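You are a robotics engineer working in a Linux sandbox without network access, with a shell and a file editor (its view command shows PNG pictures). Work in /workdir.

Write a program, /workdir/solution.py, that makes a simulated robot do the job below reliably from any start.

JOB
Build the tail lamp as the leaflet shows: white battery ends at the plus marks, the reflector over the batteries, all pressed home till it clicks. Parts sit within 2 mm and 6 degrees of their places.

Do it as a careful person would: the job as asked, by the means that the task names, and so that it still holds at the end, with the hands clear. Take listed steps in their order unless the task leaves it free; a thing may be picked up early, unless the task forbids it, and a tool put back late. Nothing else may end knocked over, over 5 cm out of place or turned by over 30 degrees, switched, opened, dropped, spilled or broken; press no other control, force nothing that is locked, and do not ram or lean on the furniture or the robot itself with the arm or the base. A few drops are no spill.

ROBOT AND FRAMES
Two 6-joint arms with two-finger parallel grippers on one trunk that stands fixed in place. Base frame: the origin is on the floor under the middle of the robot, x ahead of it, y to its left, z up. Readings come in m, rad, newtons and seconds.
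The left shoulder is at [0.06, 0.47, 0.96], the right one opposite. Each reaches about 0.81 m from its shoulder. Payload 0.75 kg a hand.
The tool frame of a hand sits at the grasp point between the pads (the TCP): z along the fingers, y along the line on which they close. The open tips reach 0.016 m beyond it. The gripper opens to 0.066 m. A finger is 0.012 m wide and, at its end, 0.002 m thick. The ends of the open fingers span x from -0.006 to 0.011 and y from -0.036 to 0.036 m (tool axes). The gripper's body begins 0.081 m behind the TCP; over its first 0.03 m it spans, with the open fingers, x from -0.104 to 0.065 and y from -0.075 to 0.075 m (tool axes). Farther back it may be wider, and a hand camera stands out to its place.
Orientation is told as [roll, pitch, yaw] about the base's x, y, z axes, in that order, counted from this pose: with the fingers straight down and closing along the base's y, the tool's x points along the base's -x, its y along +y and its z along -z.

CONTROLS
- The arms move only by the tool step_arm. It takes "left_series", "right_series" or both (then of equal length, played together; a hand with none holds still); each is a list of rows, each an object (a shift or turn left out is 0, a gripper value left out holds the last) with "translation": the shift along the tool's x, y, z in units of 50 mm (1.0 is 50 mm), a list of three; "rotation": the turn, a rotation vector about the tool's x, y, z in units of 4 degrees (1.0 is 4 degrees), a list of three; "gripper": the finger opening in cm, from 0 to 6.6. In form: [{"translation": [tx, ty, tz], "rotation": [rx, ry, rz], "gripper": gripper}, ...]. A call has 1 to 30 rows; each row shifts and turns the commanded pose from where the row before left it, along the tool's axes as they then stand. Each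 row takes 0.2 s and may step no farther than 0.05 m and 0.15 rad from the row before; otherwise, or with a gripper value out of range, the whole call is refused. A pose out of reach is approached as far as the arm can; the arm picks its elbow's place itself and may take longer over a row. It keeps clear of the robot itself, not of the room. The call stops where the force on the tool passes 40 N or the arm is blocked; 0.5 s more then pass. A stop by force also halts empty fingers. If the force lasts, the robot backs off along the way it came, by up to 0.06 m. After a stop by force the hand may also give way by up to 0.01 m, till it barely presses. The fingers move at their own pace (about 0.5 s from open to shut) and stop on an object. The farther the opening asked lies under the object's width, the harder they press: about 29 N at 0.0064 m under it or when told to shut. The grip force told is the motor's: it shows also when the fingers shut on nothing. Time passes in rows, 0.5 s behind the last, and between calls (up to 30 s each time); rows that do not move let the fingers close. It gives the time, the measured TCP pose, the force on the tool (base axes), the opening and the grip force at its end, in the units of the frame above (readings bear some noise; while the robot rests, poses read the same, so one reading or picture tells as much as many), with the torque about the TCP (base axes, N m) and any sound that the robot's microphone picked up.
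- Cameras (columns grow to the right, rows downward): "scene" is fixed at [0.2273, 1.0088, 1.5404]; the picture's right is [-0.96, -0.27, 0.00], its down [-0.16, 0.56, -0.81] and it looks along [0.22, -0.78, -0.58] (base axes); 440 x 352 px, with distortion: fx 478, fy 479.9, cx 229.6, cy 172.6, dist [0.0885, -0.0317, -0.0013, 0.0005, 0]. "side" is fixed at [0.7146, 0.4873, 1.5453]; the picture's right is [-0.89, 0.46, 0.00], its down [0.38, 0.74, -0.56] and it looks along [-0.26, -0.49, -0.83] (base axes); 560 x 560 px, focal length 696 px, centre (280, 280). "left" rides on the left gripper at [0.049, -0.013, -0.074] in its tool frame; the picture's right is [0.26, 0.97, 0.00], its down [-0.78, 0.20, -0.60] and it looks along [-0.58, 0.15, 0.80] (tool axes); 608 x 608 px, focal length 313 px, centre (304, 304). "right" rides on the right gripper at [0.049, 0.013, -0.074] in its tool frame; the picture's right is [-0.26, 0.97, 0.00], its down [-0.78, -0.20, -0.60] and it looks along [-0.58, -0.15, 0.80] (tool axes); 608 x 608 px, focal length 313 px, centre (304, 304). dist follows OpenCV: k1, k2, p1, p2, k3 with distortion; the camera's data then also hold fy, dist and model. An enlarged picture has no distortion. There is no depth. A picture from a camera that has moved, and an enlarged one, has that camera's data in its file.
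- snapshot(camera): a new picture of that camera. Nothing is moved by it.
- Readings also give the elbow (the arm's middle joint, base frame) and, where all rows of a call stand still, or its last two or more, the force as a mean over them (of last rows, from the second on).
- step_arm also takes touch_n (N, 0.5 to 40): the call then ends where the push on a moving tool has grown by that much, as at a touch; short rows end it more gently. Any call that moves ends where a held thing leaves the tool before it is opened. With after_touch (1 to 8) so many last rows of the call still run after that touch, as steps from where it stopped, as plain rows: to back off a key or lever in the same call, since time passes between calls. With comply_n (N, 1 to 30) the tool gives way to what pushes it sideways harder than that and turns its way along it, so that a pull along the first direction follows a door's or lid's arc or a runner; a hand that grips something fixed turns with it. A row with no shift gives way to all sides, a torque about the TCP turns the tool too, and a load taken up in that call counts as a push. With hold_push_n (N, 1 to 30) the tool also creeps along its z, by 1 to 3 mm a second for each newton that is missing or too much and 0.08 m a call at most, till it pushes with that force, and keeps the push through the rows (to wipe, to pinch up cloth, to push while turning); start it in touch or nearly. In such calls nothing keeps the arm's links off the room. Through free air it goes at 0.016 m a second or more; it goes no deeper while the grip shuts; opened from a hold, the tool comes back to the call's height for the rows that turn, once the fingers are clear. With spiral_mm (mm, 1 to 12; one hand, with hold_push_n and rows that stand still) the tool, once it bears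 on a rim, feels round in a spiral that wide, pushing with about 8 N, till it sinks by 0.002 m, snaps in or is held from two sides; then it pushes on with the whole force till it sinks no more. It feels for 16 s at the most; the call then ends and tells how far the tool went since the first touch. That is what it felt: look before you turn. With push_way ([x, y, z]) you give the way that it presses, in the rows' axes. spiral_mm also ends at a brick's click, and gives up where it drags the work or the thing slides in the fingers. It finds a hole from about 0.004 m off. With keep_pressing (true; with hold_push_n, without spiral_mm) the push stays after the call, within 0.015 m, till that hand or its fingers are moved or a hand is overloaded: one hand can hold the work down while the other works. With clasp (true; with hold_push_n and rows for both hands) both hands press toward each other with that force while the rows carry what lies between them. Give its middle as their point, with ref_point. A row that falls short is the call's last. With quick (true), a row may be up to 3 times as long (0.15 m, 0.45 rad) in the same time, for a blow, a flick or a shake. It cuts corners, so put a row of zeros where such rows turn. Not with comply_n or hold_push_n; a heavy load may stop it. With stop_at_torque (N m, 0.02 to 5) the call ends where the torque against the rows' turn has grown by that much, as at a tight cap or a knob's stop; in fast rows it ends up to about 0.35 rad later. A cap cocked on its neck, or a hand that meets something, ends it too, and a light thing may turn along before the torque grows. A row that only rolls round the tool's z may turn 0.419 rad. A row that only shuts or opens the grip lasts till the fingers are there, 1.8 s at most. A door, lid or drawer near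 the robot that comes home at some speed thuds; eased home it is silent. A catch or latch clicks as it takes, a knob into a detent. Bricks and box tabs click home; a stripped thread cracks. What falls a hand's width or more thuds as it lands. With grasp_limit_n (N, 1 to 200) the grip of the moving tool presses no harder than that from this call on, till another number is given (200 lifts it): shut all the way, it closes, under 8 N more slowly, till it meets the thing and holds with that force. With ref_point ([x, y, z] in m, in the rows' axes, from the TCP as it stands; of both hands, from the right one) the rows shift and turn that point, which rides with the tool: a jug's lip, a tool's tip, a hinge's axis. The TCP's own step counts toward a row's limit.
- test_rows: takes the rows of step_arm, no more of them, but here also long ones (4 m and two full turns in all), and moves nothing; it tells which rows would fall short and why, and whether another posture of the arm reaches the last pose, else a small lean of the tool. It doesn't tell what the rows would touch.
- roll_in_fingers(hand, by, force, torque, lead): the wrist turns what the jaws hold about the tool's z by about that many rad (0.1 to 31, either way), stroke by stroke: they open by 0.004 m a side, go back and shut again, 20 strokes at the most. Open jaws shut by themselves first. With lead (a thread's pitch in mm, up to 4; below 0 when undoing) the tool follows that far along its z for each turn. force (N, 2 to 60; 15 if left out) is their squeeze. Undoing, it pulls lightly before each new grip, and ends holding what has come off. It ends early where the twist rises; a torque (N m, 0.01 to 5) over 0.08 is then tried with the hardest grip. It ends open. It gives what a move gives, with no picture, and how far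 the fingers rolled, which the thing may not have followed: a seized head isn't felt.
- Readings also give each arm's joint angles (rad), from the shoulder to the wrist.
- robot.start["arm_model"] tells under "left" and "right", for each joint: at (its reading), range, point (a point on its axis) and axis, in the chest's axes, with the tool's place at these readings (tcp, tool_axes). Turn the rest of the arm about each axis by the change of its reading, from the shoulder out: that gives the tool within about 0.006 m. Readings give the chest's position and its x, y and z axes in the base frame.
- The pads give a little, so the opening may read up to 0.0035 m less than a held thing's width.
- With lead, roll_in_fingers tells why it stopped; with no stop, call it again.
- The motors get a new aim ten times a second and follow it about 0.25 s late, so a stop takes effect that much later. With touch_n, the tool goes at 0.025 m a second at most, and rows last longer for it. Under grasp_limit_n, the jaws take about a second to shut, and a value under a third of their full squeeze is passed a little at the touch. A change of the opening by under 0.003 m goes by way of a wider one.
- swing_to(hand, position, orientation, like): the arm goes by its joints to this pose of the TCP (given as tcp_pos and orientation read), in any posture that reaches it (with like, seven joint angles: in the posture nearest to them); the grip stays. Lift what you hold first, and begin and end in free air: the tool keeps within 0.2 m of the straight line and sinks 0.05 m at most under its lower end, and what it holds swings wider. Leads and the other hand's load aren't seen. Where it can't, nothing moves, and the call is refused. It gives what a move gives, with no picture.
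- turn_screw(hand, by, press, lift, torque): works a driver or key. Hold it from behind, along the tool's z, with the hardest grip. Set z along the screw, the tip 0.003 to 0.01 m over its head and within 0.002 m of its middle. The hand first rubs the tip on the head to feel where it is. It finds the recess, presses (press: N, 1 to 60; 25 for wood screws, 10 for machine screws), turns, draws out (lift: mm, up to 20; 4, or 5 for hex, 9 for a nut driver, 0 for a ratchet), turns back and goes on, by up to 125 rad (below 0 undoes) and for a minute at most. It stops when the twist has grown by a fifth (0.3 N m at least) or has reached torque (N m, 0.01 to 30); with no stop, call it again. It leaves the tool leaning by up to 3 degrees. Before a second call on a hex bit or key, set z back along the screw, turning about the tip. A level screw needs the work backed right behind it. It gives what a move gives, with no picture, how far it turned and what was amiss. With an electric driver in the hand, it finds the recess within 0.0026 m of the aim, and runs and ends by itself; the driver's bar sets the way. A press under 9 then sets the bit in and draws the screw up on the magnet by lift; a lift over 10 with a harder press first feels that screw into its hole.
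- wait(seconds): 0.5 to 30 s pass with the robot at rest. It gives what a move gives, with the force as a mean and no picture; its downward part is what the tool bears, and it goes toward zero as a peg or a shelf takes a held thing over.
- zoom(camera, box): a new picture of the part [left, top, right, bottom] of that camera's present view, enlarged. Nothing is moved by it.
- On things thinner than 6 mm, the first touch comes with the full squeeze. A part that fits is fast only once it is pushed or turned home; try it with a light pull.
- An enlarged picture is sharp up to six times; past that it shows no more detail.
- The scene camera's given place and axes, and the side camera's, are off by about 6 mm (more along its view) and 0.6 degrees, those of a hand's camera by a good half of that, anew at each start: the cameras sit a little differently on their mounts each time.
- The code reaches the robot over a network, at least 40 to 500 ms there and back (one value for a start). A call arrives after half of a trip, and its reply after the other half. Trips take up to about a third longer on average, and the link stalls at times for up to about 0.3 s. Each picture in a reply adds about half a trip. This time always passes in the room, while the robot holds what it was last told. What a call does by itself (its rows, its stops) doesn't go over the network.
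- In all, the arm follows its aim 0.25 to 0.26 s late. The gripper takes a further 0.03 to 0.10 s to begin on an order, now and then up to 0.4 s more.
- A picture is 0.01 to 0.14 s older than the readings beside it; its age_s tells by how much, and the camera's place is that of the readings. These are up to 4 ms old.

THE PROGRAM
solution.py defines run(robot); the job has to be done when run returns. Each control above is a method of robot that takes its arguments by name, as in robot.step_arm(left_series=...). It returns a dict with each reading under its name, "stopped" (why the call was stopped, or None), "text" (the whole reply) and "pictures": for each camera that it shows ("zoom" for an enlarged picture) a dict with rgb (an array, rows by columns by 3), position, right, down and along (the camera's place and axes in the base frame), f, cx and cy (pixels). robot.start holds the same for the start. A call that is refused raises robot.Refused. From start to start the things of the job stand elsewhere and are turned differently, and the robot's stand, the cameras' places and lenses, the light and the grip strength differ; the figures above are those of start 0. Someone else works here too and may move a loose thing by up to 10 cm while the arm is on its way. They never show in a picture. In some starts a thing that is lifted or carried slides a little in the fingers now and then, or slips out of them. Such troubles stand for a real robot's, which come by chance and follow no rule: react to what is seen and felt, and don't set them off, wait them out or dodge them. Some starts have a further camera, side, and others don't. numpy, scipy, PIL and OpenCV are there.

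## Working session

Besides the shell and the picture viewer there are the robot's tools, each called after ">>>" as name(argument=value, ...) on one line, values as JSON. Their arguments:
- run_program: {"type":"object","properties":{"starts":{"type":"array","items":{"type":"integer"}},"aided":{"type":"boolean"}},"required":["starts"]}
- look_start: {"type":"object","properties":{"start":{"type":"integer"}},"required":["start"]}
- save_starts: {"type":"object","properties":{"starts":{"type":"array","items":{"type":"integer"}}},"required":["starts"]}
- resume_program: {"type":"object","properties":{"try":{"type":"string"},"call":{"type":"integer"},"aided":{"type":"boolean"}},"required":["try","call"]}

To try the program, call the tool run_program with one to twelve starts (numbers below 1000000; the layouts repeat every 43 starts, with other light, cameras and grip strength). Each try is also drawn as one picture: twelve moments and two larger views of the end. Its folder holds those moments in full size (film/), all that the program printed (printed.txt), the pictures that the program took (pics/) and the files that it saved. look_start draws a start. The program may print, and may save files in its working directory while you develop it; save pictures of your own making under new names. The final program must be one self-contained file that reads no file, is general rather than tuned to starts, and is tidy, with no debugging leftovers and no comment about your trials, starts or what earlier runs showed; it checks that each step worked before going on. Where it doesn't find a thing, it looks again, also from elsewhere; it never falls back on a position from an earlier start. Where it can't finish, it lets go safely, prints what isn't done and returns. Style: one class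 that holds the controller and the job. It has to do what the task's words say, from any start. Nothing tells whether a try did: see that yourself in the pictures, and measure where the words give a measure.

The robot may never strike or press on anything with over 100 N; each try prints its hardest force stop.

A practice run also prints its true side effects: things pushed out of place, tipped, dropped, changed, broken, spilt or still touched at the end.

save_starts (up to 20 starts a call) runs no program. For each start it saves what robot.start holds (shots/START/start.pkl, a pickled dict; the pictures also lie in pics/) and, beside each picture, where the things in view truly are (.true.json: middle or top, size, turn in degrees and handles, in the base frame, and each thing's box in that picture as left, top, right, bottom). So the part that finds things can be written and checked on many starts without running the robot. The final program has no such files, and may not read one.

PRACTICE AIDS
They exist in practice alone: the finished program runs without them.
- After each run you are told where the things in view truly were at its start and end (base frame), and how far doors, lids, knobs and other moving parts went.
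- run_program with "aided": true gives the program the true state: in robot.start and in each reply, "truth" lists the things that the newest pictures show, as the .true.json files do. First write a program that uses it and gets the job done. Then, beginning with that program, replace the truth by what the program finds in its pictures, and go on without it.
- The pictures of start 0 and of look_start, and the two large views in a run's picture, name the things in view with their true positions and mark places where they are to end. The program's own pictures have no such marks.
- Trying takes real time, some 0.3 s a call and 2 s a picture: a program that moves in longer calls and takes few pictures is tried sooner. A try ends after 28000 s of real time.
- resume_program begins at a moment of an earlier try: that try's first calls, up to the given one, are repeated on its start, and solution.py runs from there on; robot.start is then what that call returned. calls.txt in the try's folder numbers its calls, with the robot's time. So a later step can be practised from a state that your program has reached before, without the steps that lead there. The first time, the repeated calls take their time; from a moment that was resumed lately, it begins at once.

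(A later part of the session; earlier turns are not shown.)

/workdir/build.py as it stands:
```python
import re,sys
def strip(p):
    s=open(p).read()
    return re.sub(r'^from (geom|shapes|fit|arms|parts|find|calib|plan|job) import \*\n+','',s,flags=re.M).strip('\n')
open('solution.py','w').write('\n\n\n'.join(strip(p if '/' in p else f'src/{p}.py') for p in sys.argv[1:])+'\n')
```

>>> run_program(starts=[1,2,4,7,43,46,48,49,52,54,67,68], aided=true)

```text
start 1: the program ran to its end; ended at 1110 s after 418 calls; force stops 0; side effects: none; picture: runs/031_start1/film.png
truly, at the start (base frame, m): lamp base middle [0.445, 0.005, 0.749], turned 179.0 degrees; mirror block middle [0.604, 0.024, 0.745], turned -86.0 degrees; white seal middle [0.529, 0.197, 0.759], turned -64.0 degrees; green battery middle [0.286, -0.055, 0.757], turned -91.0 degrees; green battery middle [0.331, -0.056, 0.757], turned 89.0 degrees; circuit board middle [0.439, 0.19, 0.763], turned -64.0 degrees; red lens middle [0.505, -0.169, 0.753], turned 45.0 degrees; red reflector middle [0.468, 0.133, 0.761], turned -64.0 degrees; ribbed board middle [0.497, 0.181, 0.749], turned -64.0 degrees; ribbed board middle [0.309, -0.055, 0.748], turned -91.0 degrees; dome nut middle [0.576, 0.333, 0.756], turned -90.0 degrees; dome nut middle [0.576, 0.397, 0.756], turned -90.0 degrees
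truly, at the end (base frame, m): lamp base middle [0.308, 0.064, 0.749], turned 0.0 degrees; mirror block middle [0.342, 0.064, 0.759], turned -1.0 degrees; white seal middle [0.307, 0.064, 0.746], turned 0.0 degrees; green battery middle [0.285, 0.051, 0.754], turned 0.0 degrees; green battery middle [0.285, 0.077, 0.754], turned -1.0 degrees; circuit board middle [0.337, 0.064, 0.757], turned 0.0 degrees; red lens middle [0.308, 0.064, 0.761], turned 0.0 degrees; red reflector middle [0.282, 0.064, 0.775], turned 0.0 degrees; dust cap middle [0.548, 0.52, 0.75], turned -90.0 degrees; dome nut middle [0.576, 0.397, 0.756], turned -90.0 degrees; dome nut middle [0.576, 0.333, 0.756], turned -90.0 degrees; ribbed board middle [0.497, 0.181, 0.749], turned -63.0 degrees; ribbed board middle [0.31, -0.055, 0.748], turned -91.0 degrees; pedal end plate middle [0.626, 0.365, 0.759], turned -90.0 degrees
The lamp is built.
 troubles 1

start 2: the program ran to its end; ended at 2227 s after 614 calls; force stops 0; side effects: none; picture: runs/031_start2/film.png
truly, at the start (base frame, m): lamp base middle [0.426, 0.121, 0.749], turned -5.0 degrees; mirror block middle [0.273, -0.094, 0.745], turned -164.0 degrees; white seal middle [0.536, 0.246, 0.759], turned -83.0 degrees; green battery middle [0.325, -0.006, 0.757], turned -80.0 degrees; green battery middle [0.369, 0.001, 0.757], turned 100.0 degrees; circuit board middle [0.448, 0.269, 0.763], turned -83.0 degrees; red lens middle [0.452, 0.004, 0.753], turned 81.0 degrees; red reflector middle [0.456, 0.206, 0.761], turned -83.0 degrees; dome nut middle [0.526, 0.433, 0.756], turned -90.0 degrees; ribbed board middle [0.347, -0.003, 0.748], turned -80.0 degrees; amber reflector middle [0.63, 0.433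, 0.78], turned 0.0 degrees; pedal end plate middle [0.576, 0.465, 0.759], turned -90.0 degrees; dome nut middle [0.526, 0.497, 0.756], turned -90.0 degrees; ribbed board middle [0.5, 0.242, 0.749], turned -83.0 degrees; amber reflector middle [0.63, 0.497, 0.78], turned 0.0 degrees; peg board middle [0.608, 0.465, 0.752], turned -90.0 degrees
truly, at the end (base frame, m): lamp base middle [0.334, 0.069, 0.749], turned -4.0 degrees; mirror block middle [0.273, -0.094, 0.745], turned -164.0 degrees; white seal middle [0.536, 0.246, 0.759], turned -83.0 degrees; green battery middle [0.31, 0.058, 0.754], turned -5.0 degrees; green battery middle [0.312, 0.083, 0.754], turned -5.0 degrees; circuit board middle [0.448, 0.269, 0.763], turned -83.0 degrees; red lens middle [0.452, 0.004, 0.753], turned 81.0 degrees; red reflector middle [0.456, 0.206, 0.761], turned -83.0 degrees; dome nut middle [0.526, 0.433, 0.756], turned -90.0 degrees; dome nut middle [0.526, 0.497, 0.756], turned -90.0 degrees; ribbed board middle [0.5, 0.242, 0.749], turned -83.0 degrees; pedal end plate middle [0.576, 0.465, 0.759], turned -90.0 degrees; amber reflector middle [0.63, 0.433, 0.78], turned 0.0 degrees; peg board middle [0.608, 0.465, 0.752], turned -90.0 degrees; amber reflector middle [0.63, 0.497, 0.78], turned 0.0 degrees
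Giving up: the battery could not be fitted.
Not done: battery, circuit board, mirror block, seal, lens, reflector.
 troubles 12

start 4: the program ran to its end; ended at 1124 s after 428 calls; force stops 0; side effects: none; picture: runs/031_start4/film.png
truly, at the start (base frame, m): lamp base middle [0.404, 0.021, 0.749], turned 13.0 degrees; mirror block middle [0.306, -0.015, 0.745], turned -157.0 degrees; white seal middle [0.481, 0.189, 0.759], turned -81.0 degrees; green battery middle [0.362, -0.166, 0.757], turned -69.0 degrees; green battery middle [0.405, -0.15, 0.757], turned 111.0 degrees; circuit board middle [0.393, 0.209, 0.763], turned -81.0 degrees; red lens middle [0.557, -0.127, 0.753], turned 171.0 degrees; red reflector middle [0.403, 0.146, 0.761], turned -81.0 degrees; ribbed board middle [0.446, 0.183, 0.749], turned -81.0 degrees; ribbed board middle [0.384, -0.158, 0.748], turned -69.0 degrees; dome nut middle [0.576, 0.333, 0.756], turned -90.0 degrees; dome nut middle [0.576, 0.397, 0.756], turned -90.0 degrees; pedal end plate middle [0.626, 0.365, 0.759], turned -90.0 degrees
truly, at the end (base frame, m): lamp base middle [0.365, 0.032, 0.749], turned -138.0 degrees; mirror block middle [0.34, 0.008, 0.759], turned 43.0 degrees; white seal middle [0.365, 0.031, 0.746], turned -138.0 degrees; green battery middle [0.391, 0.037, 0.754], turned -138.0 degrees; green battery middle [0.373, 0.057, 0.754], turned -139.0 degrees; circuit board middle [0.344, 0.012, 0.757], turned -137.0 degrees; red lens middle [0.365, 0.032, 0.761], turned -138.0 degrees; red reflector middle [0.385, 0.049, 0.775], turned -138.0 degrees; ribbed board middle [0.381, -0.159, 0.748], turned -69.0 degrees; ribbed board middle [0.446, 0.183, 0.749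], turned -81.0 degrees; dust cap middle [0.548, 0.52, 0.75], turned -90.0 degrees; dome nut middle [0.576, 0.397, 0.756], turned -90.0 degrees; dome nut middle [0.576, 0.333, 0.756], turned -90.0 degrees; pedal end plate middle [0.626, 0.365, 0.759], turned -90.0 degrees
The lamp is built.
 troubles 1

start 7: the program ran to its end; ended at 1100 s after 466 calls; force stops 2, the hardest at 40 N; side effects: none; picture: runs/031_start7/film.png
truly, at the start (base frame, m): lamp base middle [0.502, 0.04, 0.749], turned -102.0 degrees; mirror block middle [0.299, 0.005, 0.745], turned 159.0 degrees; white seal middle [0.51, 0.207, 0.759], turned -94.0 degrees; green battery middle [0.285, -0.096, 0.757], turned -114.0 degrees; green battery middle [0.326, -0.114, 0.757], turned 66.0 degrees; circuit board middle [0.429, 0.247, 0.763], turned -94.0 degrees; red lens middle [0.478, -0.113, 0.753], turned -135.0 degrees; red reflector middle [0.424, 0.183, 0.761], turned -94.0 degrees; ribbed board middle [0.305, -0.105, 0.748], turned -114.0 degrees; ribbed board middle [0.474, 0.21, 0.749], turned -94.0 degrees
truly, at the end (base frame, m): lamp base middle [0.345, 0.358, 0.749], turned -20.0 degrees; mirror block middle [0.378, 0.346, 0.759], turned 160.0 degrees; white seal middle [0.345, 0.358, 0.746], turned -20.0 degrees; green battery middle [0.319, 0.354, 0.754], turned -19.0 degrees; green battery middle [0.328, 0.378, 0.754], turned -20.0 degrees; circuit board middle [0.372, 0.348, 0.757], turned -20.0 degrees; red lens middle [0.345, 0.358, 0.761], turned -20.0 degrees; red reflector middle [0.424, 0.183, 0.761], turned -94.0 degrees; dome nut middle [0.526, 0.383, 0.756], turned -90.0 degrees; dome nut middle [0.526, 0.447, 0.756], turned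 -90.0 degrees; ribbed board middle [0.474, 0.21, 0.749], turned -94.0 degrees; dust cap middle [0.498, 0.57, 0.75], turned -90.0 degrees; ribbed board middle [0.307, -0.106, 0.748], turned -114.0 degrees; pedal end plate middle [0.576, 0.415, 0.759], turned -90.0 degrees; peg board middle [0.608, 0.415, 0.752], turned -90.0 degrees; amber reflector middle [0.63, 0.383, 0.78], turned 0.0 degrees
Giving up: not found: base.
Not done: lens, reflector.
 troubles 2

start 43: the program ran to its end; ended at 819 s after 335 calls; force stops 0; side effects: none; picture: runs/031_start43/film.png
truly, at the start (base frame, m): lamp base middle [0.572, 0.086, 0.749], turned -177.0 degrees; mirror block middle [0.425, -0.162, 0.745], turned -157.0 degrees; white seal middle [0.457, 0.209, 0.759], turned -111.0 degrees; green battery middle [0.368, 0.009, 0.757], turned -114.0 degrees; green battery middle [0.409, -0.01, 0.757], turned 66.0 degrees; circuit board middle [0.39, 0.27, 0.763], turned -111.0 degrees; red lens middle [0.564, -0.057, 0.753], turned -6.0 degrees; red reflector middle [0.367, 0.211, 0.761], turned -111.0 degrees; ribbed board middle [0.389, 0.0, 0.748], turned -114.0 degrees; ribbed board middle [0.423, 0.222, 0.749], turned -111.0 degrees
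truly, at the end (base frame, m): lamp base middle [0.416, 0.092, 0.749], turned 154.0 degrees; mirror block middle [0.384, 0.107, 0.759], turned -26.0 degrees; white seal middle [0.416, 0.092, 0.746], turned -26.0 degrees; green battery middle [0.442, 0.094, 0.754], turned 155.0 degrees; green battery middle [0.431, 0.07, 0.754], turned 154.0 degrees; circuit board middle [0.39, 0.104, 0.757], turned 154.0 degrees; red lens middle [0.416, 0.092, 0.761], turned 154.0 degrees; red reflector middle [0.439, 0.08, 0.775], turned 155.0 degrees; ribbed board middle [0.423, 0.221, 0.749], turned -111.0 degrees; dome nut middle [0.626, 0.383, 0.756], turned -90.0 degrees; dome nut middle [0.626, 0.447, 0.756], turned -90.0 degrees; dust cap middle [0.598, 0.57, 0.75], turned -90.0 degrees
The lamp is built.
 troubles 1

start 46: the program ran to its end; ended at 1002 s after 385 calls; force stops 0; side effects: none; picture: runs/031_start46/film.png
truly, at the start (base frame, m): lamp base middle [0.514, -0.001, 0.749], turned -126.0 degrees; mirror block middle [0.264, -0.202, 0.745], turned -172.0 degrees; white seal middle [0.37, 0.046, 0.759], turned -110.0 degrees; green battery middle [0.355, -0.23, 0.757], turned -94.0 degrees; green battery middle [0.4, -0.233, 0.757], turned 86.0 degrees; circuit board middle [0.302, 0.107, 0.763], turned -110.0 degrees; red lens middle [0.494, -0.223, 0.753], turned -108.0 degrees; red reflector middle [0.281, 0.046, 0.761], turned -110.0 degrees; ribbed board middle [0.336, 0.058, 0.749], turned -110.0 degrees; ribbed board middle [0.377, -0.231, 0.748], turned -94.0 degrees; dome nut middle [0.526, 0.283, 0.756], turned -90.0 degrees; dome nut middle [0.526, 0.347, 0.756], turned -90.0 degrees; pedal end plate middle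 [0.576, 0.315, 0.759], turned -90.0 degrees; amber reflector middle [0.63, 0.283, 0.78], turned 0.0 degrees; leaflet middle [0.723, -0.023, 0.873], turned -96.0 degrees; peg board middle [0.608, 0.315, 0.752], turned -90.0 degrees
truly, at the end (base frame, m): lamp base middle [0.294, -0.037, 0.749], turned 158.0 degrees; mirror block middle [0.262, -0.024, 0.759], turned 158.0 degrees; white seal middle [0.293, -0.037, 0.746], turned -22.0 degrees; green battery middle [0.31, -0.058, 0.754], turned 159.0 degrees; circuit board middle [0.267, -0.026, 0.757], turned 157.0 degrees; red lens middle [0.294, -0.037, 0.761], turned 158.0 degrees; red reflector middle [0.318, -0.047, 0.775], turned 158.0 degrees; ribbed board middle [0.377, -0.231, 0.748], turned -94.0 degrees; dust cap middle [0.498, 0.47, 0.75], turned -90.0 degrees; dome nut middle [0.526, 0.347, 0.756], turned -90.0 degrees; dome nut middle [0.526, 0.283, 0.756], turned -90.0 degrees; pedal end plate middle [0.576, 0.315, 0.759], turned -90.0 degrees; ribbed board middle [0.336, 0.058, 0.749], turned -110.0 degrees; amber reflector middle [0.63, 0.347, 0.78], turned 0.0 degrees; peg board middle [0.608, 0.315, 0.752], turned -90.0 degrees; amber reflector middle [0.63, 0.283, 0.78], turned 0.0 degrees
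The lamp is built.
 troubles 2

start 48: the program ran to its end; ended at 2209 s after 732 calls; force stops 0; side effects: none; picture: runs/031_start48/film.png
truly, at the start (base frame, m): lamp base middle [0.593, 0.101, 0.749], turned 90.0 degrees; mirror block middle [0.488, 0.115, 0.745], turned 151.0 degrees; white seal middle [0.467, 0.225, 0.759], turned -86.0 degrees; green battery middle [0.431, -0.133, 0.757], turned -107.0 degrees; green battery middle [0.474, -0.147, 0.757], turned 73.0 degrees; circuit board middle [0.381, 0.253, 0.763], turned -86.0 degrees; red lens middle [0.592, -0.118, 0.753], turned -83.0 degrees; red reflector middle [0.385, 0.189, 0.761], turned -86.0 degrees; ribbed board middle [0.453, -0.14, 0.748], turned -107.0 degrees; ribbed board middle [0.431, 0.222, 0.749], turned -86.0 degrees
truly, at the end (base frame, m): lamp base middle [0.458, 0.08, 0.749], turned -41.0 degrees; mirror block middle [0.474, 0.065, 0.764], turned -14.0 degrees; white seal middle [0.456, 0.081, 0.749], turned -41.0 degrees; green battery middle [0.432, 0.085, 0.754], turned -40.0 degrees; green battery middle [0.449, 0.104, 0.754], turned -40.0 degrees; circuit board middle [0.48, 0.061, 0.757], turned -41.0 degrees; red lens middle [0.458, 0.08, 0.764], turned -41.0 degrees; red reflector middle [0.437, 0.097, 0.777], turned -41.0 degrees; ribbed board middle [0.431, 0.222, 0.749], turned -86.0 degrees; ribbed board middle [0.456, -0.141, 0.748], turned -107.0 degrees; dome nut middle [0.626, 0.383, 0.756], turned -90.0 degrees
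The lamp is built.
 troubles 6

start 49: the program ran to its end; ended at 1190 s after 487 calls; force stops 0; side effects: none; picture: runs/031_start49/film.png
truly, at the start (base frame, m): lamp base middle [0.596, 0.017, 0.749], turned 139.0 degrees; mirror block middle [0.406, 0.2, 0.745], turned 171.0 degrees; white seal middle [0.575, 0.261, 0.759], turned -57.0 degrees; green battery middle [0.379, -0.093, 0.757], turned -111.0 degrees; green battery middle [0.421, -0.109, 0.757], turned 69.0 degrees; circuit board middle [0.486, 0.244, 0.763], turned -57.0 degrees; red lens middle [0.548, -0.129, 0.753], turned -95.0 degrees; red reflector middle [0.521, 0.19, 0.761], turned -57.0 degrees; ribbed board middle [0.545, 0.241, 0.749], turned -57.0 degrees; ribbed board middle [0.4, -0.101, 0.748], turned -111.0 degrees; dome nut middle [0.626, 0.383, 0.756], turned -90.0 degrees; dome nut middle [0.626, 0.447, 0.756], turned -90.0 degrees
truly, at the end (base frame, m): lamp base middle [0.374, 0.036, 0.749], turned -102.0 degrees; mirror block middle [0.368, 0.002, 0.759], turned -102.0 degrees; white seal middle [0.374, 0.037, 0.746], turned 78.0 degrees; green battery middle [0.392, 0.056, 0.754], turned -102.0 degrees; green battery middle [0.366, 0.061, 0.755], turned -101.0 degrees; circuit board middle [0.369, 0.008, 0.757], turned -102.0 degrees; red lens middle [0.374, 0.036, 0.761], turned -101.0 degrees; red reflector middle [0.38, 0.062, 0.775], turned -102.0 degrees; ribbed board middle [0.545, 0.241, 0.749], turned -57.0 degrees; ribbed board middle [0.398, -0.101, 0.748], turned -110.0 degrees; dome nut middle [0.626, 0.383, 0.756], turned -90.0 degrees; dome nut middle [0.626, 0.447, 0.756], turned -90.0 degrees; dust cap middle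 [0.598, 0.57, 0.75], turned -90.0 degrees
The lamp is built.
 troubles 3

start 52: the program ran to its end; ended at 770 s after 319 calls; force stops 0; side effects: none; picture: runs/031_start52/film.png
truly, at the start (base frame, m): lamp base middle [0.529, 0.061, 0.749], turned 172.0 degrees; mirror block middle [0.296, 0.125, 0.745], turned -143.0 degrees; white seal middle [0.559, 0.233, 0.759], turned -90.0 degrees; green battery middle [0.319, -0.029, 0.757], turned -110.0 degrees; green battery middle [0.361, -0.044, 0.757], turned 70.0 degrees; circuit board middle [0.475, 0.267, 0.763], turned -90.0 degrees; red lens middle [0.521, -0.052, 0.753], turned 13.0 degrees; red reflector middle [0.475, 0.203, 0.761], turned -90.0 degrees; ribbed board middle [0.34, -0.036, 0.748], turned -110.0 degrees; ribbed board middle [0.523, 0.233, 0.749], turned -90.0 degrees; dome nut middle [0.576, 0.383, 0.756], turned -90.0 degrees
truly, at the end (base frame, m): lamp base middle [0.379, 0.071, 0.749], turned 60.0 degrees; mirror block middle [0.396, 0.101, 0.759], turned -120.0 degrees; white seal middle [0.379, 0.071, 0.746], turned -120.0 degrees; green battery middle [0.379, 0.044, 0.755], turned 60.0 degrees; green battery middle [0.356, 0.057, 0.754], turned 61.0 degrees; circuit board middle [0.393, 0.096, 0.757], turned 60.0 degrees; red lens middle [0.379, 0.071, 0.761], turned 60.0 degrees; red reflector middle [0.366, 0.048, 0.775], turned -120.0 degrees; ribbed board middle [0.523, 0.233, 0.749], turned -90.0 degrees; dome nut middle [0.576, 0.383, 0.756], turned -90.0 degrees; dome nut middle [0.576, 0.447, 0.756], turned -90.0 degrees; dust cap middle [0.548, 0.57, 0.75], turned -90.0 degrees; ribbed board middle [0.341, -0.036, 0.748], turned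 -110.0 degrees; pedal end plate middle [0.626, 0.415, 0.759], turned -90.0 degrees
The lamp is built.
 troubles 0

start 54: the program ran to its end; ended at 773 s after 325 calls; force stops 0; side effects: none; picture: runs/031_start54/film.png
truly, at the start (base frame, m): lamp base middle [0.436, -0.003, 0.749], turned -92.0 degrees; mirror block middle [0.352, -0.009, 0.745], turned -104.0 degrees; white seal middle [0.446, 0.203, 0.759], turned -66.0 degrees; green battery middle [0.34, -0.161, 0.757], turned -91.0 degrees; green battery middle [0.385, -0.161, 0.757], turned 89.0 degrees; circuit board middle [0.355, 0.2, 0.763], turned -66.0 degrees; red lens middle [0.487, -0.196, 0.753], turned 122.0 degrees; red reflector middle [0.381, 0.142, 0.761], turned -66.0 degrees; ribbed board middle [0.363, -0.161, 0.748], turned -91.0 degrees; ribbed board middle [0.413, 0.188, 0.749], turned -66.0 degrees; dome nut middle [0.476, 0.333, 0.756], turned -90.0 degrees; leaflet middle [0.663, 0.039, 0.873], turned -92.0 degrees; pedal end plate middle [0.526, 0.365, 0.759], turned -90.0 degrees; amber reflector middle [0.58, 0.333, 0.78], turned 0.0 degrees; peg board middle [0.558, 0.365, 0.752], turned -90.0 degrees; amber reflector middle [0.58, 0.397, 0.78], turned 0.0 degrees
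truly, at the end (base frame, m): lamp base middle [0.418, 0.062, 0.749], turned 42.0 degrees; mirror block middle [0.444, 0.085, 0.759], turned -139.0 degrees; white seal middle [0.419, 0.062, 0.746], turned -138.0 degrees; green battery middle [0.393, 0.056, 0.755], turned 43.0 degrees; green battery middle [0.41, 0.037, 0.754], turned 43.0 degrees; circuit board middle [0.44, 0.081, 0.757], turned 41.0 degrees; red lens middle [0.418, 0.062, 0.761], turned 42.0 degrees; red reflector middle [0.399, 0.044, 0.775], turned -139.0 degrees; dome nut middle [0.476, 0.333, 0.756], turned -90.0 degrees; dust cap middle [0.448, 0.52, 0.75], turned -90.0 degrees; pedal end plate middle [0.526, 0.365, 0.759], turned -90.0 degrees; ribbed board middle [0.413, 0.188, 0.749], turned -66.0 degrees; ribbed board middle [0.362, -0.161, 0.748], turned -91.0 degrees; amber reflector middle [0.58, 0.397, 0.78], turned 0.0 degrees; peg board middle [0.558, 0.365, 0.752], turned -90.0 degrees; amber reflector middle [0.58, 0.333, 0.78], turned 0.0 degrees
The lamp is built.
 troubles 0

start 67: the program ran to its end; ended at 696 s after 307 calls; force stops 0; side effects: none; picture: runs/031_start67/film.png
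truly, at the start (base frame, m): lamp base middle [0.421, 0.083, 0.749], turned -125.0 degrees; mirror block middle [0.298, 0.139, 0.745], turned 43.0 degrees; white seal middle [0.458, 0.248, 0.759], turned -87.0 degrees; green battery middle [0.322, -0.059, 0.757], turned -101.0 degrees; green battery middle [0.366, -0.068, 0.757], turned 79.0 degrees; circuit board middle [0.373, 0.278, 0.763], turned -87.0 degrees; red lens middle [0.542, 0.002, 0.753], turned -86.0 degrees; red reflector middle [0.376, 0.214, 0.761], turned -87.0 degrees; ribbed board middle [0.344, -0.064, 0.748], turned -101.0 degrees; ribbed board middle [0.422, 0.246, 0.749], turned -87.0 degrees; dome nut middle [0.576, 0.433, 0.756], turned -90.0 degrees; dome nut middle [0.576, 0.497, 0.756], turned -90.0 degrees; pedal end plate middle [0.626, 0.465, 0.759], turned -90.0 degrees; amber reflector middle [0.68, 0.433, 0.78], turned 0.0 degrees; leaflet middle [0.764, 0.154, 0.873], turned -107.0 degrees; peg board middle [0.658, 0.465, 0.752], turned -90.0 degrees
truly, at the end (base frame, m): lamp base middle [0.405, 0.081, 0.749], turned -124.0 degrees; mirror block middle [0.386, 0.052, 0.759], turned 57.0 degrees; white seal middle [0.405, 0.081, 0.746], turned -124.0 degrees; green battery middle [0.407, 0.108, 0.754], turned -124.0 degrees; green battery middle [0.429, 0.093, 0.755], turned -125.0 degrees; circuit board middle [0.389, 0.057, 0.757], turned -123.0 degrees; red lens middle [0.405, 0.081, 0.761], turned -124.0 degrees; red reflector middle [0.42, 0.103, 0.775], turned -123.0 degrees; ribbed board middle [0.422, 0.246, 0.749], turned -87.0 degrees; dome nut middle [0.576, 0.433, 0.756], turned -90.0 degrees; dome nut middle [0.576, 0.497, 0.756], turned -90.0 degrees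; ribbed board middle [0.347, -0.064, 0.748], turned -101.0 degrees; dust cap middle [0.548, 0.62, 0.75], turned -90.0 degrees; pedal end plate middle [0.626, 0.465, 0.759], turned -90.0 degrees
The lamp is built.
 troubles 0

start 68: the program ran to its end; ended at 946 s after 367 calls; force stops 0; side effects: none; picture: runs/031_start68/film.png
truly, at the start (base frame, m): lamp base middle [0.369, 0.063, 0.749], turned 2.0 degrees; mirror block middle [0.424, -0.059, 0.745], turned -12.0 degrees; white seal middle [0.432, 0.27, 0.759], turned -79.0 degrees; green battery middle [0.309, -0.073, 0.757], turned -76.0 degrees; green battery middle [0.353, -0.062, 0.757], turned 104.0 degrees; circuit board middle [0.344, 0.288, 0.763], turned -79.0 degrees; red lens middle [0.528, -0.049, 0.753], turned 114.0 degrees; red reflector middle [0.355, 0.225, 0.761], turned -79.0 degrees; ribbed board middle [0.331, -0.068, 0.748], turned -76.0 degrees; ribbed board middle [0.397, 0.263, 0.749], turned -79.0 degrees
truly, at the end (base frame, m): lamp base middle [0.375, 0.057, 0.749], turned 4.0 degrees; mirror block middle [0.41, 0.06, 0.759], turned -176.0 degrees; white seal middle [0.375, 0.057, 0.746], turned 4.0 degrees; green battery middle [0.351, 0.069, 0.754], turned 3.0 degrees; green battery middle [0.353, 0.043, 0.755], turned 4.0 degrees; circuit board middle [0.404, 0.059, 0.757], turned 4.0 degrees; red lens middle [0.375, 0.057, 0.761], turned 4.0 degrees; red reflector middle [0.349, 0.055, 0.775], turned -176.0 degrees; ribbed board middle [0.397, 0.263, 0.749], turned -79.0 degrees; dome nut middle [0.526, 0.433, 0.756], turned -90.0 degrees; dome nut middle [0.526, 0.497, 0.756], turned -90.0 degrees; pedal end plate middle [0.576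, 0.465, 0.759], turned -90.0 degrees; ribbed board middle [0.332, -0.067, 0.748], turned -77.0 degrees; amber reflector middle [0.63, 0.433, 0.78], turned 0.0 degrees; peg board middle [0.608, 0.465, 0.752], turned -90.0 degrees; amber reflector middle [0.63, 0.497, 0.78], turned 0.0 degrees
The lamp is built.
 troubles 2
```

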